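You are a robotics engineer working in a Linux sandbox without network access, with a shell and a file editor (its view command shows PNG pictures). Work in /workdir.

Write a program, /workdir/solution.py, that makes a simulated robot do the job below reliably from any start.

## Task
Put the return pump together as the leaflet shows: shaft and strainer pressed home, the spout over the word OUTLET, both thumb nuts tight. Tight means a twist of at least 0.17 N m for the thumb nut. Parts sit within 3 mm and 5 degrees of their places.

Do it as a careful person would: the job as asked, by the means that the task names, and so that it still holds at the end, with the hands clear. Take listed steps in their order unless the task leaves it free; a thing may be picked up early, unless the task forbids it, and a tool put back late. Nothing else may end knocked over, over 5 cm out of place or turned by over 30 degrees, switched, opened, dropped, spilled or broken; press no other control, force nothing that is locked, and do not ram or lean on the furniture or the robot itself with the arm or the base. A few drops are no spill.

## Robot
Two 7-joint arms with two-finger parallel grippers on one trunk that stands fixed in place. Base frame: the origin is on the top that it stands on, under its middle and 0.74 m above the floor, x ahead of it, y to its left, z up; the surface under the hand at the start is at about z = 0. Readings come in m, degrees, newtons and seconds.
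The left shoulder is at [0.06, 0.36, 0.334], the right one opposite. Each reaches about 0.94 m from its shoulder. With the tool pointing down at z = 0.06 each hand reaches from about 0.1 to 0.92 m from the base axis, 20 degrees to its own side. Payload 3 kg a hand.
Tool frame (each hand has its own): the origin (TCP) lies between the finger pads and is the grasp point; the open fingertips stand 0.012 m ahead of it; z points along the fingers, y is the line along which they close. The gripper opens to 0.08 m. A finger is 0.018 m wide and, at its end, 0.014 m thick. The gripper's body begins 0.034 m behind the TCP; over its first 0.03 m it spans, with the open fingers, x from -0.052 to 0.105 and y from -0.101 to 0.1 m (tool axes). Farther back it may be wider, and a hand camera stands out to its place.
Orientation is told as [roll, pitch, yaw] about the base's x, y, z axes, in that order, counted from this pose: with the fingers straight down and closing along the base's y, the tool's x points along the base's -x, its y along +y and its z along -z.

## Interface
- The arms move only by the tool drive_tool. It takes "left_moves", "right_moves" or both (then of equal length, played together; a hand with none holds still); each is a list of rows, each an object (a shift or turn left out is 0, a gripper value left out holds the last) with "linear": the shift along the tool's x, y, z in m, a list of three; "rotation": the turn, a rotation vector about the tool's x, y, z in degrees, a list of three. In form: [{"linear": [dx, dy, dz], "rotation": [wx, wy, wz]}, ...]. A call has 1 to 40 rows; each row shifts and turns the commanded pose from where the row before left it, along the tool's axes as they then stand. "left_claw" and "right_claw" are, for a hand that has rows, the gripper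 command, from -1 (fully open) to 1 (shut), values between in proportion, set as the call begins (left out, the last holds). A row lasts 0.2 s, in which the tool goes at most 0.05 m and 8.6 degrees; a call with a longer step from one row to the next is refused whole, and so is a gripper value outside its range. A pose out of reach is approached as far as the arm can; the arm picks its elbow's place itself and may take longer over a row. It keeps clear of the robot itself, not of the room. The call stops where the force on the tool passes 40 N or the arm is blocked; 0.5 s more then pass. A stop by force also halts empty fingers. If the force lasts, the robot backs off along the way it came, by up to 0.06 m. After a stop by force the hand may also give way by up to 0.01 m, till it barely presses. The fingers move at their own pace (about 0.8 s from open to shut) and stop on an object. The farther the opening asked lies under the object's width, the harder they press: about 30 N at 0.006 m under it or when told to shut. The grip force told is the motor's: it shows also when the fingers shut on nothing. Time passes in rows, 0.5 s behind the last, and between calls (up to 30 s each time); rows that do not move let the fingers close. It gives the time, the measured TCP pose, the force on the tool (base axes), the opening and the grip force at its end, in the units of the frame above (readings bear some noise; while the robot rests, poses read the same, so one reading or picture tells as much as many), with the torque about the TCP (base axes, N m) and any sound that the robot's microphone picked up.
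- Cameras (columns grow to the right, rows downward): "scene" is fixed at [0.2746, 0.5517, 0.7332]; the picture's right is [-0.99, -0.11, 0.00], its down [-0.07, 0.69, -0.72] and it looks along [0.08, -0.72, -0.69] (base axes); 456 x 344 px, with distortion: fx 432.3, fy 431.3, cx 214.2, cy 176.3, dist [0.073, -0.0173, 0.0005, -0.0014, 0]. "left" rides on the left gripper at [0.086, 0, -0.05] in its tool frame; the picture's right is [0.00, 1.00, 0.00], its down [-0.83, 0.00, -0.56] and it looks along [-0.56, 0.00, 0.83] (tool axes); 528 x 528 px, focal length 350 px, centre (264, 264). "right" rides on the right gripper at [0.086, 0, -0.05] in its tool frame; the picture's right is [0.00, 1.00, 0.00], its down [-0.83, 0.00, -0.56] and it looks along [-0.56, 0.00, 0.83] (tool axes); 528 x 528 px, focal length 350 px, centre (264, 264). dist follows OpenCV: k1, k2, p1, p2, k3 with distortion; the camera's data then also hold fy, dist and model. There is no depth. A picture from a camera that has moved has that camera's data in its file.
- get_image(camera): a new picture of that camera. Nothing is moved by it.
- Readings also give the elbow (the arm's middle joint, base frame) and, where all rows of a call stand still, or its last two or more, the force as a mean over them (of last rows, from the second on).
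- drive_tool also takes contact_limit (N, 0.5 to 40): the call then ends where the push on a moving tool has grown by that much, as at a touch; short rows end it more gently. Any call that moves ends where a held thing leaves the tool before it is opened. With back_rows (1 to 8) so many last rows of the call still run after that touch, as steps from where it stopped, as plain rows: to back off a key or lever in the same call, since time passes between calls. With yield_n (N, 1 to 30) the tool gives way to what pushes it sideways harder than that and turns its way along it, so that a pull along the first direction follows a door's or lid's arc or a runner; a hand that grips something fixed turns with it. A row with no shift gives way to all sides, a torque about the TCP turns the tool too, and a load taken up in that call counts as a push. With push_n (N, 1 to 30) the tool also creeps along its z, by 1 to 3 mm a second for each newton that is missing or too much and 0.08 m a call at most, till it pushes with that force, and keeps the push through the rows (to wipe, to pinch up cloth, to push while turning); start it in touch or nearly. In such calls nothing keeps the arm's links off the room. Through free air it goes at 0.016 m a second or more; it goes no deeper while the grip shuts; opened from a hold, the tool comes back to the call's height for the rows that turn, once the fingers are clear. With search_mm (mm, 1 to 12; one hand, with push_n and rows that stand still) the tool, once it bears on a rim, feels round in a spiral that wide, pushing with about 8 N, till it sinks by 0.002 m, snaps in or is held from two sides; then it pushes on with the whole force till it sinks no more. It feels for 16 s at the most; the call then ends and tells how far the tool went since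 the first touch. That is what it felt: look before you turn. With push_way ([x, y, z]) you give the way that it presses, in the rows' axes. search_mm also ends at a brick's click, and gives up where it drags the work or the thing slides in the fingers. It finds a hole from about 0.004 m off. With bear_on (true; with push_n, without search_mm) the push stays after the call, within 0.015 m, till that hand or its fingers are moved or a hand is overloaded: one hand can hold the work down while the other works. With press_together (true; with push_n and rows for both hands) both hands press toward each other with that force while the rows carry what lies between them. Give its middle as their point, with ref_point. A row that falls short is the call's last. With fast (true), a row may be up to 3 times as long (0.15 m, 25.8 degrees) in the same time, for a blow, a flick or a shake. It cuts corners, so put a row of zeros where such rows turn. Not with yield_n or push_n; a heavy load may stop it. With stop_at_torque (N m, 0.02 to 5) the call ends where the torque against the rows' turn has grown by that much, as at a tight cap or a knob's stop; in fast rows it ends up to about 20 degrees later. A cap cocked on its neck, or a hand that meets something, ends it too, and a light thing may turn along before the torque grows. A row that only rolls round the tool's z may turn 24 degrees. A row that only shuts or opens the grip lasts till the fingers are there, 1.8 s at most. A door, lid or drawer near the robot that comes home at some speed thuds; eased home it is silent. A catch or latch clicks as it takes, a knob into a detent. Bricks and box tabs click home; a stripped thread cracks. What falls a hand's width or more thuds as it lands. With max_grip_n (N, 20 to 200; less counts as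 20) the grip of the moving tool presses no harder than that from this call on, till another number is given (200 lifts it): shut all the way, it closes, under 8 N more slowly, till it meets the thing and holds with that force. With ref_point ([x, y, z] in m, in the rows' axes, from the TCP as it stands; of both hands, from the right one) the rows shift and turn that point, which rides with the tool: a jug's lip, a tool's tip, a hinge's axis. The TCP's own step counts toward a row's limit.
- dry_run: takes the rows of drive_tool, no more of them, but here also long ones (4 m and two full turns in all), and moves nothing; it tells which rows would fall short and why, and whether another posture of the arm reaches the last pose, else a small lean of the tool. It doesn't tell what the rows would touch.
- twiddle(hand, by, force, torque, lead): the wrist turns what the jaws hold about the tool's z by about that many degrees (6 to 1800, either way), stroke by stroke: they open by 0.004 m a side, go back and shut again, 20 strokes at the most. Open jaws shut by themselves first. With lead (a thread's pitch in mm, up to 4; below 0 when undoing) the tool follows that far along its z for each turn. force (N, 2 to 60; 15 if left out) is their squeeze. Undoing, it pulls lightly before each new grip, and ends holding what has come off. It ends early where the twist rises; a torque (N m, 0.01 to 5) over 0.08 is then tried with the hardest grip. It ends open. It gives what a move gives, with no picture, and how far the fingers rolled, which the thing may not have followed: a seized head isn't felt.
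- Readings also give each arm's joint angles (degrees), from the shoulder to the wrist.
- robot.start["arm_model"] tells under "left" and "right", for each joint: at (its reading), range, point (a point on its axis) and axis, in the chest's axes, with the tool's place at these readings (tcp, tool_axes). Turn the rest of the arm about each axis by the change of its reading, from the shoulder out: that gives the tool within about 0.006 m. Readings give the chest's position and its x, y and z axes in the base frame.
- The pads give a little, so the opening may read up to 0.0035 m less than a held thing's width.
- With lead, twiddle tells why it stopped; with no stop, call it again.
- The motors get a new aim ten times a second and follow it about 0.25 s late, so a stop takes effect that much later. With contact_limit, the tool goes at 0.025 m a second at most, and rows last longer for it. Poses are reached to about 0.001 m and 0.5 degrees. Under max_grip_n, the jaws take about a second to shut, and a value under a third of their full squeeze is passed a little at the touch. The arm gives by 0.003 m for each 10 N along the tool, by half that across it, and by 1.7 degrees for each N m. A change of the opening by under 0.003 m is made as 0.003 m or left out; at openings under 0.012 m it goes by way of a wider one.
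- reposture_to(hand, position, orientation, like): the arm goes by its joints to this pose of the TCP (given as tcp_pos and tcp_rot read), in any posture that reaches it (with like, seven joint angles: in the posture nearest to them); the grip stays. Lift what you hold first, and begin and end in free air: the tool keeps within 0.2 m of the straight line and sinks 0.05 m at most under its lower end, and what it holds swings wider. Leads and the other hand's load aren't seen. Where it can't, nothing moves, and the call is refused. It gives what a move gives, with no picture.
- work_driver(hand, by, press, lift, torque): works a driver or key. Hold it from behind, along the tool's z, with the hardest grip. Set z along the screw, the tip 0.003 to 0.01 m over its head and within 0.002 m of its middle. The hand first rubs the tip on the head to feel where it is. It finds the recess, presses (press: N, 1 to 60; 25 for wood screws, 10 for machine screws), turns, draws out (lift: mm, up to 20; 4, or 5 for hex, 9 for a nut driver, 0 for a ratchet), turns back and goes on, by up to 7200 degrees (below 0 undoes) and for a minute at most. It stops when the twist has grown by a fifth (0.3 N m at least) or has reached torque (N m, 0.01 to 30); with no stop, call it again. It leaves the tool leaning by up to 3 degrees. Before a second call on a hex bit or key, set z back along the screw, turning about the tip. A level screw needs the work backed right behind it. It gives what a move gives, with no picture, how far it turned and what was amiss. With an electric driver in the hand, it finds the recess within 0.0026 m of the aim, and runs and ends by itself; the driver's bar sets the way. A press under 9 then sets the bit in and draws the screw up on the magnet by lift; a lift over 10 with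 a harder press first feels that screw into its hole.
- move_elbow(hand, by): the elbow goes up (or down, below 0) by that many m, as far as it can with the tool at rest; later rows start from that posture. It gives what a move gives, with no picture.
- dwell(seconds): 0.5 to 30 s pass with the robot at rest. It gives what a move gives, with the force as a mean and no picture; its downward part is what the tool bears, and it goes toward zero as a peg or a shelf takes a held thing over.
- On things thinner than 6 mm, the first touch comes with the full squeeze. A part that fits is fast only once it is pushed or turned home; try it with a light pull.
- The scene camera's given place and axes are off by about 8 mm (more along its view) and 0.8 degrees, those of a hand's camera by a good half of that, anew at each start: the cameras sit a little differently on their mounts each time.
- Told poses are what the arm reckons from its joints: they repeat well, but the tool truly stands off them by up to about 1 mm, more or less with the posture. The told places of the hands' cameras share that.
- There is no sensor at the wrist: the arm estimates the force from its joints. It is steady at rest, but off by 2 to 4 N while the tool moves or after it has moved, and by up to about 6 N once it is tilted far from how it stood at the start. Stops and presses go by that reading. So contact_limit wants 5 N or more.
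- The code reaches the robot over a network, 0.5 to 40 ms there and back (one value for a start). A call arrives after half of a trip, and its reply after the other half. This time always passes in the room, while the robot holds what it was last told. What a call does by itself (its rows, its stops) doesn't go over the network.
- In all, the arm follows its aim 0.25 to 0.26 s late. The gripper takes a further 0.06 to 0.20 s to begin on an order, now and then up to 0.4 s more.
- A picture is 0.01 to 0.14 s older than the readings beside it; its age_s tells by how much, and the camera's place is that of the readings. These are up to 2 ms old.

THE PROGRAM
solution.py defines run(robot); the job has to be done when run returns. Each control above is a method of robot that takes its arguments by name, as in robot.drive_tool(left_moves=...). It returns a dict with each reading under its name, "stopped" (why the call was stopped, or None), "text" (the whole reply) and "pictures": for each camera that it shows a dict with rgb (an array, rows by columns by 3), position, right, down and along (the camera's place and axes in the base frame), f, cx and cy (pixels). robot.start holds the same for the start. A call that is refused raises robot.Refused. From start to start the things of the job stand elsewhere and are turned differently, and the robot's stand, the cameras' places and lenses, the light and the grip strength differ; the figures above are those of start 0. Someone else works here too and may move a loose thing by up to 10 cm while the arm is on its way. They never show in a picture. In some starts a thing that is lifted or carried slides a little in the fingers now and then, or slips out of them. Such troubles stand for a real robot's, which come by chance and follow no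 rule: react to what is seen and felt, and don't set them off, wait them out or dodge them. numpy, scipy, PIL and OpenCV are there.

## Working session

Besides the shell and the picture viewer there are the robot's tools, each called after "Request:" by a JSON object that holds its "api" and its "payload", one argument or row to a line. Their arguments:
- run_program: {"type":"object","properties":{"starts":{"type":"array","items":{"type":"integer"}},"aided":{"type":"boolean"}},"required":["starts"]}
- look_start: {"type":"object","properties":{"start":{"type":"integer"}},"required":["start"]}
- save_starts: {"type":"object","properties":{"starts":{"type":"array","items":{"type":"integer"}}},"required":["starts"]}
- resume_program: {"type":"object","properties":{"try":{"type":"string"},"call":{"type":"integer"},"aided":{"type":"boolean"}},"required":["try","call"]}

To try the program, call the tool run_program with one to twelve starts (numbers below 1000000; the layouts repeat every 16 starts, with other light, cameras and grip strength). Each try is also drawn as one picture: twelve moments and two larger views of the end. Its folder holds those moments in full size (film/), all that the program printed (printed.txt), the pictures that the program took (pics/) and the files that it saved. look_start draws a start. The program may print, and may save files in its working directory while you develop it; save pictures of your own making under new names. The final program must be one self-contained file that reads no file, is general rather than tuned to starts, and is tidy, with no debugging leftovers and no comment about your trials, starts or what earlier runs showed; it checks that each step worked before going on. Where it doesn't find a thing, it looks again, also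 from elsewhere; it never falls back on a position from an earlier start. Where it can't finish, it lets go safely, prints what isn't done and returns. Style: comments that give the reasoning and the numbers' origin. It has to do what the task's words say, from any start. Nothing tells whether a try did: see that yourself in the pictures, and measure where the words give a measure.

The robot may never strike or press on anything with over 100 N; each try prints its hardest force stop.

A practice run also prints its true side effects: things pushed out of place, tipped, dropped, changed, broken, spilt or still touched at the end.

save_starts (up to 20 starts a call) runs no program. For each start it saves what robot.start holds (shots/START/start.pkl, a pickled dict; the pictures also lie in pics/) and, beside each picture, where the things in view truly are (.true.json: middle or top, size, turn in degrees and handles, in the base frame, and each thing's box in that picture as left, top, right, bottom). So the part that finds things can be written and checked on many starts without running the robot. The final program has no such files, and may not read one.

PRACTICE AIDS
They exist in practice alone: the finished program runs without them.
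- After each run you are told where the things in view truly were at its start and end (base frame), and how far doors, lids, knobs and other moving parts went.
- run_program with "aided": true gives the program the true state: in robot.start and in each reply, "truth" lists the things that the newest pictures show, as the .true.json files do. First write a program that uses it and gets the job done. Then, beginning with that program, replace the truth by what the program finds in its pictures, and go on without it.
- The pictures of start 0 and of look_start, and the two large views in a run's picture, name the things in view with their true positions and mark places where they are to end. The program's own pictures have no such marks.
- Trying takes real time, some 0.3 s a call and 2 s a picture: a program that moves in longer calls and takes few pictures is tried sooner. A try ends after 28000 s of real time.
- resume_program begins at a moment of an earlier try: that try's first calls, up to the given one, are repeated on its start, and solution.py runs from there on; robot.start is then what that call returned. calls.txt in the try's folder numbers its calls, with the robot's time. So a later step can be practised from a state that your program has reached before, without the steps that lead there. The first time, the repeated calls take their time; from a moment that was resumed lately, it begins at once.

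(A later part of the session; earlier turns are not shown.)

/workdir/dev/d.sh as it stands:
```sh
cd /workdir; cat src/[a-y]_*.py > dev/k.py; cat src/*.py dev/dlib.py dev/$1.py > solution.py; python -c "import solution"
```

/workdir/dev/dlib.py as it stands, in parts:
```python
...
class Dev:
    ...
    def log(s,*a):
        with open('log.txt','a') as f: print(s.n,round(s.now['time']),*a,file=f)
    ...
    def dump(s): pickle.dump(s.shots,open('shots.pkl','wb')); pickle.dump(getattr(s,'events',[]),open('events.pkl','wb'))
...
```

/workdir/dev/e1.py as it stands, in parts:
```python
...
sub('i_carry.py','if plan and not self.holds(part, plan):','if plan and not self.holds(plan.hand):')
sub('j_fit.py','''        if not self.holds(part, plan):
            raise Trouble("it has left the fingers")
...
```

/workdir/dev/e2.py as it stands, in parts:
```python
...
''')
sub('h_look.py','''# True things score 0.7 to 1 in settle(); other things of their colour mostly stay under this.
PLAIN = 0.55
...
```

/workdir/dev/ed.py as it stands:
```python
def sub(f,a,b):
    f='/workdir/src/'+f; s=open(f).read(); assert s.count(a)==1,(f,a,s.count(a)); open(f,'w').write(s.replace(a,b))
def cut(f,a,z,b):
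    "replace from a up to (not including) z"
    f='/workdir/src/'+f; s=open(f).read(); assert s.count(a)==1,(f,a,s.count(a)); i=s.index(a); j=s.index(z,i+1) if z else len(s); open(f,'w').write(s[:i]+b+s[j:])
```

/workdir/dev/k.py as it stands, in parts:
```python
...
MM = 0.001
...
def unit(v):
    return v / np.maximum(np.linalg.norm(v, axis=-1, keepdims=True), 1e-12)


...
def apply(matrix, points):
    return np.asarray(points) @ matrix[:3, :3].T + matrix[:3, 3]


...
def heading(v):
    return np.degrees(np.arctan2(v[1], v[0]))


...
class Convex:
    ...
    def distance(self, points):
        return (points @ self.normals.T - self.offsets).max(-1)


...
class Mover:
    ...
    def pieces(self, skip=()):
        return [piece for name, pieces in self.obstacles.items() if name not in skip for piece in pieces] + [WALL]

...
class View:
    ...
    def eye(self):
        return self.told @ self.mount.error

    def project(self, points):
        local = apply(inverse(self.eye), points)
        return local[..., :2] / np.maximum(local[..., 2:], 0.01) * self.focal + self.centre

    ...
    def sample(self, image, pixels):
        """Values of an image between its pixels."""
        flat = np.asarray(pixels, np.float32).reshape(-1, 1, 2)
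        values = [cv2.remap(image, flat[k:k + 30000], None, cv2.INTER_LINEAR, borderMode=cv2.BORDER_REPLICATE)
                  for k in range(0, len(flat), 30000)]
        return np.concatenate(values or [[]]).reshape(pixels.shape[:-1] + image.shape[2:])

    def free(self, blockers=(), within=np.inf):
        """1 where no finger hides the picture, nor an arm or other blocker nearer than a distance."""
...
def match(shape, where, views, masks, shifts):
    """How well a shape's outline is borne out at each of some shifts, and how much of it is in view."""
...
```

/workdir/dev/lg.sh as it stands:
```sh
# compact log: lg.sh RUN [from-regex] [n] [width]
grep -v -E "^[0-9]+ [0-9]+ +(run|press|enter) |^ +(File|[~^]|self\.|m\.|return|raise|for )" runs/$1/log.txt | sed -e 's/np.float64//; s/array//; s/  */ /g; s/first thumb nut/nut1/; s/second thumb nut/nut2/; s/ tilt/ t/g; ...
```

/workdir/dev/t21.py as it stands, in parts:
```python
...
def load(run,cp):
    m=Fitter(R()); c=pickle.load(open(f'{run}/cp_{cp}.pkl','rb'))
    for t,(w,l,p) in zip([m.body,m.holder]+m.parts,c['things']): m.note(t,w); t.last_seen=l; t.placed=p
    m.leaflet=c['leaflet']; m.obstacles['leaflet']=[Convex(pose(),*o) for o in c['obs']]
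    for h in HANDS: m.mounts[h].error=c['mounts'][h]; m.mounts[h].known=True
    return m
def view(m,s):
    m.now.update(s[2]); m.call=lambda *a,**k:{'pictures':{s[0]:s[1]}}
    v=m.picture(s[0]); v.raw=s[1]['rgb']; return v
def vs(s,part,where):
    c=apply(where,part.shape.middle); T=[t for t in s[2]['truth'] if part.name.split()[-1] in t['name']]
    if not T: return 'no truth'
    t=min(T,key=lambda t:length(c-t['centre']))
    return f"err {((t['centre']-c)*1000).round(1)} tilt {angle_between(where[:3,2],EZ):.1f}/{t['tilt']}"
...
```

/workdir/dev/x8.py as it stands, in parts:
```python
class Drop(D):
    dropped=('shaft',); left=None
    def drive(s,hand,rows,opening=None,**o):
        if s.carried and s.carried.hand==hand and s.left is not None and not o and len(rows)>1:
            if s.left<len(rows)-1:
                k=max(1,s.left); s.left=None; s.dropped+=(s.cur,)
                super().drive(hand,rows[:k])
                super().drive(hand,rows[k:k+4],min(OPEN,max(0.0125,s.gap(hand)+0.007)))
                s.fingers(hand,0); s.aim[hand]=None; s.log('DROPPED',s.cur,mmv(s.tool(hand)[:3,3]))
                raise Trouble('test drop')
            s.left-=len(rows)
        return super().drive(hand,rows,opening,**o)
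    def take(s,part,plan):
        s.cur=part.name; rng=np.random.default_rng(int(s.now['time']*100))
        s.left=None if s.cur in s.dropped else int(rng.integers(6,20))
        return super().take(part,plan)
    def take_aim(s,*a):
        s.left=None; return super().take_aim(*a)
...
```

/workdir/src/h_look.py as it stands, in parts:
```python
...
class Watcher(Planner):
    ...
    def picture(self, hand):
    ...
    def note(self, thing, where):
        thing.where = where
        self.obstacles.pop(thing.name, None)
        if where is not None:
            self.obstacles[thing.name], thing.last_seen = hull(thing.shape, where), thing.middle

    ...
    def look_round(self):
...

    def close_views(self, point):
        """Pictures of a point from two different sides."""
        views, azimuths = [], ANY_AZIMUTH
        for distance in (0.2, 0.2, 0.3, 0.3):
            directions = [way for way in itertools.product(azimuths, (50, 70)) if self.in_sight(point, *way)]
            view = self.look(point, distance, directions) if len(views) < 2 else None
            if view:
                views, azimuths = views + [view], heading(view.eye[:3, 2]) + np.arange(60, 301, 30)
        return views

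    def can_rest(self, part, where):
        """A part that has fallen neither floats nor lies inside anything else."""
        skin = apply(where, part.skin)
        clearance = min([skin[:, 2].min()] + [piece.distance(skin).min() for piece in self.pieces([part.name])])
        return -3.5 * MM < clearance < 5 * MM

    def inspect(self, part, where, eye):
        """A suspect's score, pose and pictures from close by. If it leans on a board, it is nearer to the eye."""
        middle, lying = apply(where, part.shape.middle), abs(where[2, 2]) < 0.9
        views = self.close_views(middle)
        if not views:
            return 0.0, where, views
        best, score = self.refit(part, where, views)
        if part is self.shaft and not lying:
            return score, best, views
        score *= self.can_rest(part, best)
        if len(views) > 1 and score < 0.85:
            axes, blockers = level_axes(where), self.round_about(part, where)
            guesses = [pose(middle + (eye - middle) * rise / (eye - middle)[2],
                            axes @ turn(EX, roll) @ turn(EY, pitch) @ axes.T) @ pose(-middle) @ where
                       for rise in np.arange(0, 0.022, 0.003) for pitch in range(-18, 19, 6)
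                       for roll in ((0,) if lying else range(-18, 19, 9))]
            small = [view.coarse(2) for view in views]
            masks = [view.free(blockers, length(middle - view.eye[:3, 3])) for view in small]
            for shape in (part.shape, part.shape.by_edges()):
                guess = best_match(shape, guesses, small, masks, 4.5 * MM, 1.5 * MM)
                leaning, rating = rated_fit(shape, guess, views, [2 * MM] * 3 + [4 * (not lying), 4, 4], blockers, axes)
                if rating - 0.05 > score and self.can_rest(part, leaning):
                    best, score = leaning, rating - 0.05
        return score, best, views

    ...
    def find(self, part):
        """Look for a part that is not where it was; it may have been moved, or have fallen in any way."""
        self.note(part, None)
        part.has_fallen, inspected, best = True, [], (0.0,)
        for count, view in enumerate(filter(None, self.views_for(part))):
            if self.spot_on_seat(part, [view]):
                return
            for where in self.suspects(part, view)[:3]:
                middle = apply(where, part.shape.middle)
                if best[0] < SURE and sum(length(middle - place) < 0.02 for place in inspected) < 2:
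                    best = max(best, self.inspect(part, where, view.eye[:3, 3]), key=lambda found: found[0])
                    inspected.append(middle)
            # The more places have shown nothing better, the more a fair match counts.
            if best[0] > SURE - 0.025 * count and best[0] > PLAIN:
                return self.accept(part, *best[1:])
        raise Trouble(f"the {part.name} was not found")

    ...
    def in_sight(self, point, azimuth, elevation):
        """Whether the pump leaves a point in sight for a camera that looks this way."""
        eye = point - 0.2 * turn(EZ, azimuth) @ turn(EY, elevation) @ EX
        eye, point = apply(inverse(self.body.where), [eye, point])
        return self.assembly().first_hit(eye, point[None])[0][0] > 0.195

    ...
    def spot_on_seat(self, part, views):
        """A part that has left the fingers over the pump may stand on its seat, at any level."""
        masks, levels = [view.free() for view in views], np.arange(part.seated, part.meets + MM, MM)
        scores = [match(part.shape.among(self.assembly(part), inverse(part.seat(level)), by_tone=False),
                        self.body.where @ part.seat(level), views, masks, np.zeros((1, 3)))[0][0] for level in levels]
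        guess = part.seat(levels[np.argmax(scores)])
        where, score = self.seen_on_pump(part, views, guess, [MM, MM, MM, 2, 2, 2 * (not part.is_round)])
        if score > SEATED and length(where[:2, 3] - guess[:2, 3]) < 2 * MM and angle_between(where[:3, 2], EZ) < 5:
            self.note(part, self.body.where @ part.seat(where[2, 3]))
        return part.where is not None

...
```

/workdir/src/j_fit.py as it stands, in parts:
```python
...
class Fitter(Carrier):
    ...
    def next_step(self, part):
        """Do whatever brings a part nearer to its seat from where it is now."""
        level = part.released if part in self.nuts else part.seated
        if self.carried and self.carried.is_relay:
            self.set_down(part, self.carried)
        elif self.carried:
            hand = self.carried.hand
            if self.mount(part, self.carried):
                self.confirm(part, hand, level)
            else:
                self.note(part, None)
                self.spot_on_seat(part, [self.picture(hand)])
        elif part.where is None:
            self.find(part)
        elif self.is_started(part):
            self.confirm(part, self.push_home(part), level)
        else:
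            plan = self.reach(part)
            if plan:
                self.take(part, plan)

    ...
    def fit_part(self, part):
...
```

```bash
cd /workdir && sh dev/lg.sh 048_start8 "CHECKPOINT 1" 34 170; echo; sh dev/lg.sh 045_start5 "CHECKPOINT 2" 14 170
```

```text
331 501 CHECKPOINT 1 cpu 82
331 501 PLAN seal ring [184.8 200.3 21. ] ((2.8), 'right', 'tilt', 0, 'camera up', 'w', 5, '', '', ([290.7, -20.2, 113. ]))
337 514 refit seal ring 0.98 est [189.9 201.1 21. ] t 0.0 | err [ 0.1 0.9 -0. ] t 0 z [0.019, 0.023] shot 50
341 516 refit seal ring 0.98 est [189.7 201.2 21. ] t 0.0 | err [ 0.3 0.8 -0. ] t 0 z [0.019, 0.023] shot 51
343 522 TAKE gap 0.0164
343 522 TROUBLE seal ring the fingers did not get hold of it ['take', 'take', 'take']
345 524 PLAN seal ring [189.7 201.2 21. ] ((3.5), 'right', 'tilt', 15, 'camera up', 'w', 5, '', '', ([290.7, -20.2, 113. ]))
351 542 refit seal ring 0.98 est [189.8 201.4 20.9] t 0.0 | err [0.2 0.6 0.1] t 0 z [0.019, 0.023] shot 52
355 544 refit seal ring 0.98 est [189.6 201.4 20.8] t 0.0 | err [0.4 0.6 0.2] t 0 z [0.019, 0.023] shot 53
356 549 ! right [193.3 176.2 33.4] F ('inst', [1.1, -0.5, 0.4]) T 0.19 gap 0.0167 stopped in row 21 (right hand): the force on the tool changed by as much as was asked; t
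357 550 TAKE gap 0.0167
357 550 TROUBLE seal ring the fingers did not get hold of it ['take', 'take', 'take']
359 552 PLAN seal ring [189.6 201.4 20.8] ((4.0), 'right', 'tilt', 30, 'camera up', 'w', 5, '', '', ([290.7, -20.2, 113. ]))
365 570 refit seal ring 0.99 est [189.6 201.4 20.9] t 0.0 | err [0.4 0.6 0.1] t 0 z [0.019, 0.023] shot 54
369 573 refit seal ring 1.0 est [189.7 200.9 21.1] t 0.0 | err [ 0.3 1.1 -0.1] t 0 z [0.019, 0.023] shot 55
371 579 shut right 0.004 [199.7 176.1 31.7]
374 582 TAKE gap 0.004
379 586 ! right [243.1 70.5 142.5] F ('inst', [1.5, -0.5, -1.9]) T 0.05 gap 0.0121 thud 
380 587 shut right 0.0 [241.9 70.9 142.8]
380 587 DROPPED seal ring [241.9 70.9 142.8]
380 587 TROUBLE seal ring test drop ['mount', 'carry', 'go', 'travel', 'leg', 'glide', 'line', 'drive']
383 590 onpump seal ring 1 0.43 [0. 0.2 0. ] est [290.9 -20.3 90.1] t 0.1 | err [-97.9 126.3 -88.1] t 0 z [0.0, 0.004] shot 56
383 590 suspect est [193.6 105.8 2.1] t 0.0 | err [-0.6 0.2 -0.1] t 0 z [0.0, 0.004] shot 56
390 597 refit seal ring 1.0 est [193.7 105.8 2.2] t 0.0 | err [-0.7 0.2 -0.2] t 0 z [0.0, 0.004] shot 58
390 597 INSPECT seal ring 1.0 est [193.7 105.8 2.2] t 0.0 | err [-0.7 0.2 -0.2] t 0 z [0.0, 0.004] shot 58
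390 597 PLAN seal ring [193.7 105.8 2.2] ((2.6), 'right', 'tilt', 0, 'camera up', 'w', 5, 'sink', '', ([290.7, -20.2, 113. ]))
393 603 refit seal ring 1.0 est [193.8 105.6 2.1] t 0.0 | err [-0.8 0.4 -0.1] t 0 z [0.0, 0.004] shot 59
397 605 refit seal ring 0.99 est [193.6 105.8 1.8] t 0.0 | err [-0.6 0.2 0.2] t 0 z [0.0, 0.004] shot 60
399 611 ! right [218.9 99.3 12.7] F ('inst', [0.4, -0.1, 0.4]) T 0.19 gap 0.0164 stopped in row 5 (right hand): the force on the tool changed by as much as was asked; the
401 613 shut right 0.0047 [219. 99.3 12.7]
404 617 TAKE gap 0.0047
414 624 inhand 1 0.83 est [291.1 -21.2 127.4] t 1.3 | err [-0.1 0.2 0.6] t 2 z [0.125, 0.131] moved(tool) [ 0.5 -0.4 -0.2] [-1. -0.8 -0. ] pump [-0. -0. 0.4] shot 61
418 629 ENTER True aside [0. 0.] F [ 2.9 -0.1 -0.7] level 113.1 off [0. 0.2]
423 633 onpump seal ring 1 0.97 [ 0.9 -0.3 0.3] est [290.4 -21.1 86.3] t 0.2 | err [-0.4 0.1 -0.3] t 0 z [0.084, 0.088] shot 62

282 433 CHECKPOINT 2 cpu 68
282 433 PLAN cover [438.3 -23.9 21.4] ((0.8), 'right', 'tilt', 0, 'camera down', 'w', 29, '', '', ([291.2, 29.8, 88.5]))
288 441 refit cover 0.96 est [438.4 -24.2 21.4] t 0.0 | err [-1.4 0.2 -0.4] t 0 z [0.0, 0.042] shot 41
291 442 refit cover 0.93 est [438.1 -24.1 21.5] t 0.0 | err [-1.1 0.1 -0.5] t 0 z [0.0, 0.042] shot 42
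293 448 shut right 0.0 [453.6 -20.9 38.4]
294 449 TAKE gap 0.0472
294 449 TROUBLE cover the fingers did not get hold of it ['take', 'take', 'take']
296 451 PLAN cover [438.1 -24.1 21.5] ((0.6), 'right', 'tilt', 0, 'camera down', 'w', 29, '', '', ([291.2, 29.8, 88.5]))
299 454 refit cover 0.02 est [439.8 -21. 21.5] t 0.0 | err [13.2 92. -0.5] t 0 z [0.0, 0.042] shot 43
299 454 spot cover est [455.2 70.5 21. ] t 0.0 | err [-2.2 0.5 0. ] t 0 z [0.0, 0.042]
299 454 PLAN cover [455.2 70.5 21. ] ((0.9), 'right', 'tilt', 0, 'camera down', 'w', 29, '', '', ([291.2, 29.8, 88.5]))
302 457 refit cover 0.97 est [454.9 70.3 21.1] t 0.0 | err [-1.9 0.7 -0.1] t 0 z [0.0, 0.042] shot 44
305 458 refit cover 0.94 est [454.8 70.5 21.3] t 0.0 | err [-1.8 0.5 -0.3] t 0 z [0.0, 0.042] shot 45
307 464 shut right 0.0281 [471.2 72. 38.6]
```

```bash
cd /workdir/dev && cat > e5.py <<'E'
from ed import *
cut('h_look.py','    def can_rest(self, part, where):','    def inspect','''    def can_rest(self, part, where):
        """A part that has fallen neither floats nor lies inside the pump; loose things it may have pushed away."""
        skin = apply(where, part.skin)
        inside = min(piece.distance(skin).min() for piece in self.obstacles[self.body.name]) < -3.5 * MM
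        support = min([skin[:, 2].min()] + [piece.distance(skin).min() for piece in self.pieces([part.name])])
        return support < 5 * MM and not inside

''')
sub('h_look.py','''            if self.spot_on_seat(part, [view]):
                return
''','''            # From above, the pump's own round edges look like a part on its seat, so it must show from the sides too.
            if self.spot_on_seat(part, [view]) and self.spot_on_seat(part, self.close_views(part.middle, (35, 50))):
                return
''')
sub('h_look.py','''    def close_views(self, point):''','''    def close_views(self, point, elevations=(50, 70)):''')
sub('h_look.py','itertools.product(azimuths, (50, 70)) if self.in_sight(point, *way)]','itertools.product(azimuths, elevations) if self.in_sight(point, *way)]')
cut('h_look.py','''        masks, levels = [view.free() for view in views], np.arange(part.seated''','''        scores = [match(part.shape.among''','''        self.note(part, None)
        masks, levels = [view.free() for view in views], np.arange(part.seated, part.meets + MM, MM)
''')
sub('j_fit.py','''                self.note(part, None)
                self.spot_on_seat(part, [self.picture(hand)])''','''                self.spot_on_seat(part, [self.picture(hand)])''')
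E
python e5.py; cat > x10.py <<'E'
exec(open('/workdir/dev/x8.py').read().split('def run')[0].replace("dropped=('shaft',)","dropped=()"))
def run(robot):
    m=Drop(robot)
    def work(): m.look_round(); m.fit_part(m.shaft); m.picture('left'); m.picture('right')
    for work in (work,m.stand_back):
        try: work()
        except Exception as e: m.log(traceback.format_exc()); print('FAILED',repr(e))
    m.log('END',m.sounds); print(m.shaft.placed,m.sounds); m.dump()
E
sh d.sh x10
```

```text
(no output)
```

Request:
{"api": "run_program", "payload": {
  "starts": [0,2,5,7,9,11],
  "aided": true
}}

```text
start 0: the program ran to its end; ended at 357 s after 221 calls; force stops 0; side effects: none; picture: runs/049_start0/film.png
truly, at the start (base frame, m): impeller middle [0.296, 0.044, 0.033], turned -42.0 degrees; orange seal ring middle [0.145, 0.077, 0.021], turned -74.0 degrees; blue pump cover middle [0.142, -0.193, 0.021], turned 61.0 degrees; ceramic shaft middle [0.119, 0.166, 0.051], turned -74.0 degrees; thumb nut middle [0.285, -0.353, 0.013], turned 62.0 degrees; thumb nut middle [0.237, -0.427, 0.013], turned 158.0 degrees; intake strainer middle [0.447, -0.345, 0.018], turned 138.0 degrees; leaflet middle [0.577, -0.037, 0.133], turned -106.0 degrees
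truly, at the end (base frame, m): impeller middle [0.296, 0.044, 0.033], turned -42.0 degrees; orange seal ring middle [0.145, 0.077, 0.021], turned -74.0 degrees; blue pump cover middle [0.142, -0.193, 0.021], turned 61.0 degrees; ceramic shaft middle [0.29, -0.12, 0.071], turned -49.0 degrees; thumb nut middle [0.285, -0.353, 0.013], turned 62.0 degrees; thumb nut middle [0.237, -0.427, 0.013], turned 158.0 degrees; intake strainer middle [0.447, -0.345, 0.018], turned 138.0 degrees; leaflet middle [0.577, -0.037, 0.133], turned -106.0 degrees; pump parts holder middle [0.135, 0.11, 0.014], turned -74.0 degrees
shaft: test drop
True []

start 2: the program ran to its end; ended at 361 s after 224 calls; force stops 0; side effects: none; picture: runs/049_start2/film.png
truly, at the start (base frame, m): impeller middle [0.207, 0.318, 0.033], turned 159.0 degrees; orange seal ring middle [0.353, 0.368, 0.021], turned -109.0 degrees; ceramic shaft middle [0.384, 0.456, 0.051], turned -109.0 degrees; thumb nut middle [0.24, -0.003, 0.013], turned 83.0 degrees; thumb nut middle [0.084, -0.039, 0.013], turned 64.0 degrees; intake strainer middle [0.373, -0.022, 0.018], turned 35.0 degrees; leaflet middle [0.62, 0.069, 0.133], turned -95.0 degrees; pump parts holder middle [0.365, 0.401, 0.014], turned -109.0 degrees
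truly, at the end (base frame, m): impeller middle [0.207, 0.318, 0.033], turned 159.0 degrees; orange seal ring middle [0.353, 0.368, 0.021], turned -109.0 degrees; ceramic shaft middle [0.29, 0.18, 0.071], turned 46.0 degrees; thumb nut middle [0.24, -0.003, 0.013], turned 83.0 degrees; thumb nut middle [0.084, -0.039, 0.013], turned 64.0 degrees; intake strainer middle [0.373, -0.022, 0.018], turned 35.0 degrees; pump parts holder middle [0.365, 0.401, 0.014], turned -109.0 degrees; leaflet middle [0.62, 0.069, 0.133], turned -95.0 degrees
shaft: test drop
True ['thud', 'snap']

start 5: the program ran to its end; ended at 333 s after 200 calls; force stops 0; side effects: none; picture: runs/049_start5/film.png
truly, at the start (base frame, m): impeller middle [0.353, 0.256, 0.033], turned 103.0 degrees; orange seal ring middle [0.215, 0.32, 0.021], turned -85.0 degrees; blue pump cover middle [0.437, -0.024, 0.021], turned -79.0 degrees; ceramic shaft middle [0.207, 0.413, 0.051], turned -85.0 degrees; thumb nut middle [0.168, 0.04, 0.013], turned 136.0 degrees; thumb nut middle [0.36, -0.229, 0.013], turned 160.0 degrees; intake strainer middle [0.281, -0.266, 0.018], turned 120.0 degrees; leaflet middle [0.62, -0.053, 0.133], turned -93.0 degrees
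truly, at the end (base frame, m): impeller middle [0.353, 0.256, 0.033], turned 103.0 degrees; orange seal ring middle [0.215, 0.32, 0.021], turned -85.0 degrees; ceramic shaft middle [0.29, 0.03, 0.071], turned -80.0 degrees; thumb nut middle [0.168, 0.04, 0.013], turned 136.0 degrees; leaflet middle [0.62, -0.053, 0.133], turned -93.0 degrees; pump parts holder middle [0.212, 0.355, 0.014], turned -85.0 degrees
shaft: test drop
True ['snap']

start 7: the program ran to its end; ended at 1082 s after 667 calls; force stops 1, the hardest at 45 N; side effects: none; picture: runs/049_start7/film.png
truly, at the start (base frame, m): impeller middle [0.28, 0.238, 0.033], turned 44.0 degrees; orange seal ring middle [0.373, 0.315, 0.021], turned -104.0 degrees; blue pump cover middle [0.19, -0.033, 0.021], turned -95.0 degrees; ceramic shaft middle [0.396, 0.405, 0.051], turned -104.0 degrees; thumb nut middle [0.25, -0.134, 0.013], turned 48.0 degrees; thumb nut middle [0.162, 0.083, 0.013], turned 65.0 degrees; intake strainer middle [0.28, -0.051, 0.018], turned -111.0 degrees; leaflet middle [0.518, 0.004, 0.133], turned -73.0 degrees; pump parts holder middle [0.382, 0.349, 0.014], turned -104.0 degrees
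truly, at the end (base frame, m): impeller middle [0.28, 0.238, 0.033], turned 44.0 degrees; blue pump cover middle [0.19, -0.033, 0.021], turned -95.0 degrees; ceramic shaft middle [0.405, 0.4, 0.051], turned -66.0 degrees; thumb nut middle [0.25, -0.134, 0.013], turned 48.0 degrees; thumb nut middle [0.162, 0.083, 0.013], turned 65.0 degrees; intake strainer middle [0.28, -0.051, 0.018], turned -111.0 degrees; pump parts holder middle [0.382, 0.345, 0.014], turned -115.0 degrees; leaflet middle [0.518, 0.004, 0.133], turned -73.0 degrees
shaft: test drop
shaft: the fingers did not get hold of it
shaft: no grip on it is in reach
shaft: the fingers did not get hold of it
shaft: the left hand did not arrive: stopped in row 23 (left hand): the held thing left the tool; the commanded pose is now the measured one
shaft: no grip on it is in reach
shaft: no grip on it is in reach
shaft: no grip on it is in reach
shaft: no grip on it is in reach
shaft: no grip on it is in reach
shaft: no grip on it is in reach
FAILED Trouble('the shaft could not be fitted')
False ['thud']

start 9: the program ran to its end; ended at 924 s after 639 calls; force stops 0; side effects: none; picture: runs/049_start9/film.png
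truly, at the start (base frame, m): impeller middle [0.118, -0.134, 0.033], turned 90.0 degrees; orange seal ring middle [0.166, 0.077, 0.021], turned -77.0 degrees; blue pump cover middle [0.287, -0.634, 0.021], turned -84.0 degrees; ceramic shaft middle [0.144, 0.168, 0.051], turned -77.0 degrees; thumb nut middle [0.423, -0.126, 0.013], turned -90.0 degrees; thumb nut middle [0.24, -0.372, 0.013], turned -4.0 degrees; intake strainer middle [0.372, -0.494, 0.018], turned 12.0 degrees; leaflet middle [0.653, -0.169, 0.133], turned -100.0 degrees
truly, at the end (base frame, m): impeller middle [0.118, -0.134, 0.033], turned 90.0 degrees; orange seal ring middle [0.216, -0.055, 0.022], turned 82.0 degrees; ceramic shaft middle [0.269, -0.096, 0.061], turned 45.0 degrees; thumb nut middle [0.423, -0.126, 0.013], turned -90.0 degrees; intake strainer middle [0.372, -0.494, 0.018], turned 12.0 degrees; pump parts holder middle [0.248, -0.047, 0.02], turned 111.0 degrees; leaflet middle [0.653, -0.169, 0.133], turned -100.0 degrees
shaft: test drop
shaft: no grip on it is in reach
shaft: the fingers did not get hold of it
shaft: the fingers did not get hold of it
shaft: no grip on it is in reach
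shaft: the right hand did not arrive: stopped in row 7 (right hand): the held thing left the tool; the commanded pose is now the measured one
shaft: the fingers did not get hold of it
shaft: the fingers did not get hold of it
shaft: the fingers did not get hold of it
shaft: the fingers did not get hold of it
shaft: the fingers did not get hold of it
FAILED Trouble('the shaft could not be fitted')
False []

start 11: the program ran to its end; ended at 423 s after 282 calls; force stops 0; side effects: none; picture: runs/049_start11/film.png
truly, at the start (base frame, m): impeller middle [0.468, -0.223, 0.033], turned -6.0 degrees; orange seal ring middle [0.246, 0.218, 0.021], turned -79.0 degrees; blue pump cover middle [0.063, -0.153, 0.021], turned 85.0 degrees; ceramic shaft middle [0.228, 0.309, 0.051], turned -79.0 degrees; thumb nut middle [0.206, -0.078, 0.013], turned -158.0 degrees; thumb nut middle [0.265, -0.286, 0.013], turned -90.0 degrees; intake strainer middle [0.23, -0.519, 0.018], turned 178.0 degrees; leaflet middle [0.642, -0.2, 0.133], turned -94.0 degrees
truly, at the end (base frame, m): impeller middle [0.468, -0.223, 0.033], turned -6.0 degrees; orange seal ring middle [0.242, 0.226, 0.021], turned -81.0 degrees; blue pump cover middle [0.063, -0.153, 0.021], turned 85.0 degrees; ceramic shaft middle [0.29, -0.12, 0.071], turned 16.0 degrees; thumb nut middle [0.265, -0.286, 0.013], turned -90.0 degrees; intake strainer middle [0.23, -0.519, 0.018], turned 178.0 degrees; leaflet middle [0.642, -0.2, 0.133], turned -94.0 degrees; pump parts holder middle [0.237, 0.261, 0.014], turned -81.0 degrees
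shaft: test drop
True ['thud', 'snap']
```

```bash
cd /workdir; for r in 0 7 9; do echo "== $r"; sh dev/lg.sh 049_start$r "DROPPED shaft" 200 160 | grep -v -E "refit|suspect" | awk '/onpump/{if($6<0.5)next} {print}' | head -24; done
```

```text
== 0
109 184 DROPPED shaft [159.1 78.1 188.2]
109 184 TROUBLE shaft test drop ['mount', 'carry', 'go', 'travel', 'leg', 'glide', 'line', 'drive']
119 199 INSPECT shaft 0.97 est [228.1 218.9 2.8] t 90.5 | err [0.9 0.1 0.2] t 90 z [0.0, 0.006] shot 22
119 199 PLAN shaft [228.1 218.9 2.8] ((5.6), 'left', 'tilt', 60, 'camera down', 'w', 6, 'sink', '', ([ 289.7, -120.2, 29.5]))
136 231 ! left [244.5 186.4 15.1] F ('inst', [0.5, -0.3, 1.8]) T 0.03 gap 0.0235 stopped in row 7 (left hand): the force on the tool changed by as much as was a
138 233 shut left 0.0044 [244.5 186.4 15.1]
141 237 TAKE gap 0.0044
152 249 inhand 1 0.9 est [ 289.7 -120.4 143.1] t 0.1 | err [ 0.3 0.4 -0.1] t 179 z [0.102, 0.184] moved(tool) [-0.3 -0.4 0.1] [ 0.1 0.1 -0.1] pump [1.4 0.5 0.1]
162 265 inhand 2 0.92 est [ 291.1 -119.7 143.5] t 0.5 | err [-1.1 -0.3 0.5] t 179 z [0.103, 0.185] moved(tool) [ 0.3 -0.3 -1.3] [ 0. -0.5 -0.1] pump [1.4 0.5 0.
166 278 ENTER True aside [0. 0.] F [-1.2 -0.7 0.5] level 36.8 off [-0.3 -0.3]
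185 304 PRESS False level 23.3
190 315 onpump shaft 1 0.86 [0.2 0.1 0.1] est [ 289.9 -120.5 72.6] t 0.2 | err [ 0.1 0.5 -1.6] t 180 z [0.03, 0.112] shot 27
212 350 PRESS False level 29.3
215 354 onpump shaft 1 1.0 [ 0.1 -0. -0. ] est [ 289.7 -120.5 70.5] t 0.2 | err [0.3 0.5 0.5] t 180 z [0.03, 0.112] shot 29
215 354 CHECKPOINT 0 cpu 50
221 357 END []
== 7
110 183 DROPPED shaft [395.6 405. 175.4]
110 183 TAKE gap 0.0
110 183 TROUBLE shaft test drop ['take', 'take', 'take', 'withdraw', 'glide', 'line', 'drive']
128 214 INSPECT shaft 0.0 est [389.2 322.3 41. ] t 0.0 | err [ 5.8 85.7 10. ] t 4 z [0.01, 0.092] shot 22
144 243 INSPECT shaft 0.56 est [404.5 296.4 2.9] t 93.0 | err [ -9.5 111.6 48.1] t 4 z [0.01, 0.092] shot 24
168 288 INSPECT shaft 0.29 est [393.2 404.1 50.5] t 0.0 | err [1.8 3.9 0.5] t 4 z [0.01, 0.092] shot 27
185 318 INSPECT shaft 0.0 est [409.4 313.1 41. ] t 0.0 | err [-14.4 94.9 10. ] t 4 z [0.01, 0.092] shot 29
201 348 INSPECT shaft 0.59 est [397.4 298.1 2.9] t 90.4 | err [ -2.4 109.9 48.1] t 4 z [0.01, 0.092] shot 31
213 364 INSPECT shaft 0.63 est [403.4 434.2 8.7] t 89.4 | err [ -8.4 -26.2 42.3] t 4 z [0.01, 0.092] shot 34
224 378 INSPECT shaft 0.33 est [393.5 404.1 50.5] t 0.0 | err [1.5 3.9 0.5] t 4 z [0.01, 0.092] shot 37
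230 383 INSPECT shaft 0.03 est [495.9 765.5 41. ] t 0.0 | err [-100.9 -357.5 10. ] t 4 z [0.01, 0.092] shot 39
236 388 INSPECT shaft 0.02 est [517.1 773.7 3. ] t 90.0 | err [-122.1 -365.7 48. ] t 4 z [0.01, 0.092] shot 41
236 388 PLAN shaft [403.4 434.2 8.7] ((9.4), 'left', 'tilt', 111, 'camera up', 'w', 37, 'sink', 'relay', ([ 321., -181., 3.]))
247 405 shut left 0.0 [435. 418.5 21.4]
248 407 TAKE gap 0.055
248 407 TROUBLE shaft the fingers did not get hold of it ['take', 'take', 'take']
250 410 PLAN shaft [401. 434.7 8.7] ((8.8), 'left', 'tilt', 111, 'camera up', 'w', 37, '', 'relay', ([ 350., -251., 3.]))
273 449 INSPECT shaft 0.0 est [380.8 316.2 41. ] t 0.0 | err [ 6.2 83.8 10. ] t 0 z [0.01, 0.092] shot 47
285 470 INSPECT shaft 0.58 est [401.8 290.7 2.9] t 90.0 | err [-14.8 109.3 48.1] t 0 z [0.01, 0.092] shot 49
297 485 INSPECT shaft 0.74 est [418.7 377.9 7.3] t 90.6 | err [-31.7 22.1 43.7] t 0 z [0.01, 0.092] shot 52
297 485 PLAN shaft [418.7 377.9 7.3] None
297 485 TROUBLE shaft no grip on it is in reach ['reach']
312 514 INSPECT shaft 0.0 est [344.1 320.8 41. ] t 0.0 | err [42.9 79.2 10. ] t 0 z [0.01, 0.092] shot 55
325 536 INSPECT shaft 0.56 est [395.9 292. 2.9] t 92.8 | err [ -8.9 108. 48.1] t 0 z [0.01, 0.092] shot 57
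== 9
108 181 DROPPED shaft [144. 165.6 176.1]
108 181 TAKE gap 0.0
108 181 TROUBLE shaft test drop ['take', 'take', 'take', 'withdraw', 'glide', 'line', 'drive']
117 192 INSPECT shaft 0.0 est [148.7 112.5 41. ] t 0.0 | err [-6.7 55.5 10. ] t 4 z [0.01, 0.092] shot 22
123 197 INSPECT shaft 0.71 est [192.9 118.1 9.2] t 90.2 | err [-50.9 49.9 41.8] t 4 z [0.01, 0.092] shot 24
123 197 PLAN shaft [192.9 118.1 9.2] None
123 197 TROUBLE shaft no grip on it is in reach ['reach']
140 230 INSPECT shaft 0.62 est [ 296.1 -129.7 9.8] t 90.7 | err [-154.1 297.7 41.2] t 4 z [0.01, 0.092] shot 27
153 253 INSPECT shaft 0.69 est [151.5 69.7 17.4] t 89.6 | err [-9.5 98.3 33.6] t 4 z [0.01, 0.092] shot 29
160 260 INSPECT shaft 0.2 est [150.6 54.8 41. ] t 0.0 | err [ -8.6 113.2 10. ] t 4 z [0.01, 0.092] shot 31
169 269 INSPECT shaft 0.0 est [140.7 55.7 41. ] t 0.0 | err [ 1.3 112.3 10. ] t 4 z [0.01, 0.092] shot 34
169 269 PLAN shaft [151.5 69.7 17.4] ((7.2), 'right', 'tilt', 111, 'camera up', 'w', 17, '', 'relay', ([320., 131., 3.]))
178 285 ! right [158. 48.9 33.1] F ('inst', [-1.9, 1.8, -0.4]) T 0.09 gap 0.0352 stopped in row 22 (right hand): the force on the tool changed by as much as was
179 286 TAKE gap 0.0352
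179 286 TROUBLE shaft the fingers did not get hold of it ['take', 'take', 'take']
181 288 PLAN shaft [150.4 74.7 17.4] ((9.6), 'right', 'tilt', 68, 'camera up', 'w', 37, '', 'relay', ([290., -71., 3.]))
191 306 shut right 0.0056 [150.5 106.8 28.2]
194 310 TAKE gap 0.005
205 324 ! right [282.9 -65.5 37.4] F ('inst', [-0.9, 1.8, 1.2]) T -0.14 gap 0.005 stopped in row 13 (right hand): the force on the tool changed by as much as wa
213 331 INSPECT shaft 0.0 est [ 309.2 -143.9 3. ] t 90.0 | err [-19.2 31.9 62. ] t 10 z [0.024, 0.106] shot 40
227 357 INSPECT shaft 0.2 est [ 277.1 -152. 124.5] t 0.0 | err [ 12.9 40. -59.5] t 10 z [0.024, 0.106] shot 42
234 364 INSPECT shaft 0.55 est [212.5 -45.6 6.9] t 90.0 | err [ 77.5 -66.4 58.1] t 10 z [0.024, 0.106] shot 44
247 380 INSPECT shaft 0.36 est [ 357.5 -156.4 8.7] t 96.6 | err [-67.5 44.4 56.3] t 10 z [0.024, 0.106] shot 47
256 390 INSPECT shaft 0.31 est [331.9 -93.2 24.3] t 106.7 | err [-41.9 -18.8 40.7] t 10 z [0.024, 0.106] shot 50
```

```bash
cd /workdir && for r in 2 5 11; do echo "== $r"; sh dev/lg.sh 049_start$r "DROPPED shaft" 200 160 | grep -v -E "refit|suspect" | awk '/onpump/{if($6<0.5)next} {print}' | head -16; done; grep -E "press" runs/049_start0/log.txt | sed -e 's/  */ /g' | cut -c1-100 | tail -22; cd dev; cat > t40.py <<'E'
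from t21 import *
ims=[]
for run in ('049_start0','049_start2','049_start11'):
    S=pickle.load(open(f'../runs/{run}/shots.pkl','rb')); E=pickle.load(open(f'../runs/{run}/events.pkl','rb')); m=load('../runs/'+run,'look')
    ev=[e for e in E if e[2]=='refit' and e[3]=='shaft' and abs(e[5][2,2])<0.5][-2:]
    for e in ev:
        v=view(m,S[e[1]-1]); w=e[5]
        ax=w[:3,2]; side=unit(np.cross(ax,w[:3,3]-v.eye[:3,3]))
        P=w[:3,3]+np.linspace(-0.008,0.09,980)[None,:,None]*ax+np.linspace(-0.008,0.008,160)[:,None,None]*side
        ims.append(v.sample(v.raw.astype(np.float32),v.project(P)).astype(np.uint8))
        print(run,vs(S[e[1]-1],m.shaft,w),heading(ax).round(),[t.get('yaw') for t in S[e[1]-1][2]['truth'] if 'shaft' in t['name']])
cv2.imwrite('../pics/m.png',(255*(np.vstack(ims)/255)**0.7).astype(np.uint8)[...,::-1])
E
python t40.py
```

```text
== 2
109 188 DROPPED shaft [389. 386.5 204.2]
109 188 TROUBLE shaft test drop ['mount', 'carry', 'go', 'travel', 'leg', 'glide', 'line', 'drive']
121 202 INSPECT shaft 0.91 est [552.5 354.5 2.9] t 90.1 | err [ 0.5 -1.5 0.1] t 90 z [-0.001, 0.007] shot 22
121 202 PLAN shaft [552.5 354.5 2.9] ((3.5), 'left', 'tilt', 120, 'camera up', 'w', 6, 'sink', 'relay', ([ 351., -151., 3.]))
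131 220 ! left [546. 317.7 14.9] F ('inst', [0.4, -0.2, 1.6]) T 0.29 gap 0.024 stopped in row 6 (left hand): the force on the tool changed by as much as was ask
133 222 shut left 0.0046 [546. 317.7 14.9]
136 226 TAKE gap 0.0046
153 261 PLAN shaft [ 380.2 -180.7 3. ] ((3.8), 'right', 'tilt', 60, 'camera down', 'w', 6, 'sink', '', ([289.8, 180.5, 29.6]))
167 285 ! right [ 407. -207. 15.1] F ('inst', [0.0, 1.7, -0.2]) T 0.24 gap 0.0237 stopped in row 7 (right hand): the force on the tool changed by as much as was
169 287 shut right 0.0046 [ 406.9 -207. 15.1]
172 291 TAKE gap 0.0046
189 309 inhand 1 0.93 est [289.9 181.4 143.8] t 0.3 | err [ 0.1 -0.4 -0.8] t 2 z [0.102, 0.184] moved(tool) [-0.9 -0.8 0.7] [ 0.1 -0.3 -0.1] pump [-0.1 0.6 0.2]
201 329 inhand 2 0.9 est [289. 181.9 143.3] t 1.9 | err [-0. -0.9 -0.3] t 2 z [0.102, 0.184] moved(tool) [-1.6 -1.1 2.8] [ 0.1 -2. -0.1] pump [-0.1 0.6 0.2] sho
205 342 ENTER True aside [0. 0.] F [ 0.7 -0.2 0.6] level 37.0 off [0.5 0.3]
213 354 ! press right [301.3 174.4 108.7] F [0.54, 0.83, 12.94] T 0.48 gap 0.0046 snap 
213 354 PRESS True level 30.1
== 5
105 178 DROPPED shaft [209.1 412. 163.9]
105 178 TAKE gap 0.0
105 178 TROUBLE shaft test drop ['take', 'take', 'take', 'withdraw', 'glide', 'line', 'drive']
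136 237 INSPECT shaft 0.73 est [207.8 413.3 50.9] t 0.0 | err [-0.8 -0.3 0.1] t 0 z [0.01, 0.092] shot 22
136 237 PLAN shaft [207.8 413.3 50.9] ((2.5), 'right', 'tilt', 30, 'camera down', 'w', 6, '', '', ([291.1, 29.8, 30.2]))
152 267 shut right 0.0047 [209. 412.7 90.7]
155 270 TAKE gap 0.0047
168 285 inhand 1 0.71 est [290.9 30.1 144.5] t 0.2 | err [-0.9 -0.1 -0.5] t 0 z [0.103, 0.185] moved(tool) [-1.2 -0.2 -0. ] [ 0.1 -0.5 -0. ] pump [ 0.6 -0.2 0.5
178 303 inhand 2 0.78 est [290.6 30.3 144.5] t 0.2 | err [-0.6 0.7 -0.5] t 0 z [0.103, 0.185] moved(tool) [-1.2 -0.2 -0.3] [ 0.1 -0.1 -0. ] pump [ 0.6 -0.2 0.5]
182 316 ENTER True aside [0. 0.] F [ 0.4 -0.7 -0.4] level 37.1 off [ 0.4 -0.4]
189 326 ! press right [292.4 28.8 110.8] F [-4.35, 0.22, 16.7] T -0.02 gap 0.005 snap 
189 326 PRESS True level 29.5
194 330 onpump shaft 1 0.92 [ 0.2 -0. -0.2] est [291.2 29.4 71. ] t 0.3 | err [-1.2 0.6 0. ] t 0 z [0.03, 0.112] shot 27
194 330 CHECKPOINT 0 cpu 51
200 334 END ['snap']
== 11
112 183 DROPPED shaft [278.5 248.6 195.5]
112 183 TROUBLE shaft test drop ['mount', 'carry', 'go', 'travel', 'leg', 'glide', 'line', 'drive']
129 215 INSPECT shaft 0.49 est [313.4 -32.2 3.2] t 95.8 | err [-83.4 317.2 9.8] t 90 z [0.009, 0.017] shot 22
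143 238 INSPECT shaft 0.43 est [225.7 227.1 3. ] t 89.8 | err [ 4.3 57.9 10. ] t 90 z [0.009, 0.017] shot 24
149 244 INSPECT shaft 0.0 est [267. 202.8 41. ] t 0.0 | err [-37. 82.2 -28. ] t 90 z [0.009, 0.017] shot 26
158 252 INSPECT shaft 0.32 est [236.2 232.3 3. ] t 90.3 | err [-6.2 52.7 10. ] t 90 z [0.009, 0.017] shot 29
164 258 INSPECT shaft 0.0 est [229.3 200.3 41. ] t 0.0 | err [ 0.7 84.7 -28. ] t 90 z [0.009, 0.017] shot 31
176 271 INSPECT shaft 0.82 est [231.1 286.3 12.6] t 89.2 | err [-1.1 -1.3 0.4] t 90 z [0.009, 0.017] shot 34
176 271 PLAN shaft [231.1 286.3 12.6] ((6.6), 'right', 'tilt', 89, 'camera down', 'w', 26, 'sink', 'relay', ([410., 251., 3.]))
186 291 ! right [236.2 295.4 22.4] F ('inst', [0.3, -1.5, 3.7]) T -0.15 gap 0.0437 stopped in row 6 (right hand): the force on the tool changed by as much as wa
188 293 shut right 0.0046 [236.2 295.4 22.5]
191 297 TAKE gap 0.0046
214 327 INSPECT shaft 0.91 est [420.5 214.3 2.9] t 90.1 | err [-0.5 -1.3 0.1] t 90 z [-0.001, 0.007] shot 40
214 327 PLAN shaft [420.5 214.3 2.9] ((4.5), 'left', 'tilt', 60, 'camera down', 'w', 6, 'sink', '', ([ 291. , -119.3, 29.8]))
229 353 ! left [419.6 250.7 15.1] F ('inst', [0.0, 2.0, 0.6]) T 0.0 gap 0.0243 stopped in row 7 (left hand): the force on the tool changed by as much as was ask
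231 355 shut left 0.0046 [419.6 250.7 15.3]
180 298 press left [ 301.8 -115.4 103.5] F [-1.13, -0.64, 21.29] T -0.15 gap 0.0046 
181 299 press left [ 301.8 -115.4 103.5] F [-1.27, -0.78, 21.25] T -0.17 gap 0.0046 
182 300 press left [ 301.2 -115.9 102.5] F [-1.35, 0.36, 22.48] T -0.15 gap 0.0046 
183 301 press left [ 301.4 -115.4 101.7] F [-2.63, 1.96, 24.49] T -0.1 gap 0.0046 
184 303 press left [ 301.4 -115.1 101.3] F [-3.72, 1.72, 27.02] T -0.09 gap 0.0046 
185 304 press left [ 300.9 -115.1 100.8] F [-2.76, -0.2, 26.02] T -0.2 gap 0.0046 
197 331 press left [ 290.2 -120.4 124. ] F [-0.09, -0.03, 3.41] T 0.12 gap 0.0 
198 332 press left [ 290.5 -120.1 124. ] F [0.12, -0.09, 5.51] T 0.06 gap 0.0 
199 333 press left [ 290.8 -120.8 124. ] F [-0.37, -0.26, 7.11] T 0.04 gap 0.0 
200 335 press left [ 291.2 -120.7 124. ] F [-0.4, 0.03, 9.84] T 0.02 gap 0.0 
201 336 press left [ 291.2 -121.3 124. ] F [0.07, 0.11, 11.89] T 0.05 gap 0.0 
202 337 press left [ 291.2 -121.2 123.7] F [0.23, 0.21, 13.98] T 0.04 gap 0.0 
203 339 press left [ 291. -122.1 124. ] F [0.97, 0.3, 15.38] T 0.08 gap 0.0 
204 340 press left [ 291.8 -122.1 123.8] F [0.5, 0.6, 17.52] T 0.08 gap 0.0 
205 341 press left [ 291.6 -122.2 123.8] F [0.58, 0.29, 19.48] T 0.07 gap 0.0 
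206 342 press left [ 291.6 -122.1 123.8] F [0.7, 0.02, 21.5] T 0.08 gap 0.0 
207 344 press left [ 291.7 -122.3 123.8] F [0.73, 0.15, 23.45] T 0.06 gap 0.0 
208 345 press left [ 292. -122.6 123.9] F [0.59, 0.46, 25.42] T 0.05 gap 0.0 
209 346 press left [ 292.4 -123.5 123.8] F [0.88, 0.48, 27.35] T 0.05 gap 0.0 
210 348 press left [ 292. -123.9 123.8] F [1.32, 0.12, 29.05] T 0.06 gap 0.0 
211 349 press left [ 292.6 -124.4 123.7] F [0.65, 0.32, 30.89] T 0.04 gap 0.0 
212 350 press left [ 292.5 -124.6 123.7] F [1.23, -0.27, 32.69] T 0.05 gap 0.0 
049_start0 err [ 0.  -0.5  0.2] tilt 90.5/90 -65.0 [25.0]
049_start0 err [ 0.4 -1.   0.2] tilt 90.5/90 -65.0 [25.0]
049_start2 err [ 0.8 -1.8  0. ] tilt 90.0/90 -45.0 [-135.0]
049_start2 err [ 0.1 -1.3  0.1] tilt 90.0/90 -45.0 [-135.0]
049_start11 err [ 0.2 -0.5  0.2] tilt 90.1/90 90.0 [-180.0]
049_start11 err [ 0.3 -0.9  0.2] tilt 90.1/90 90.0 [-180.0]
```

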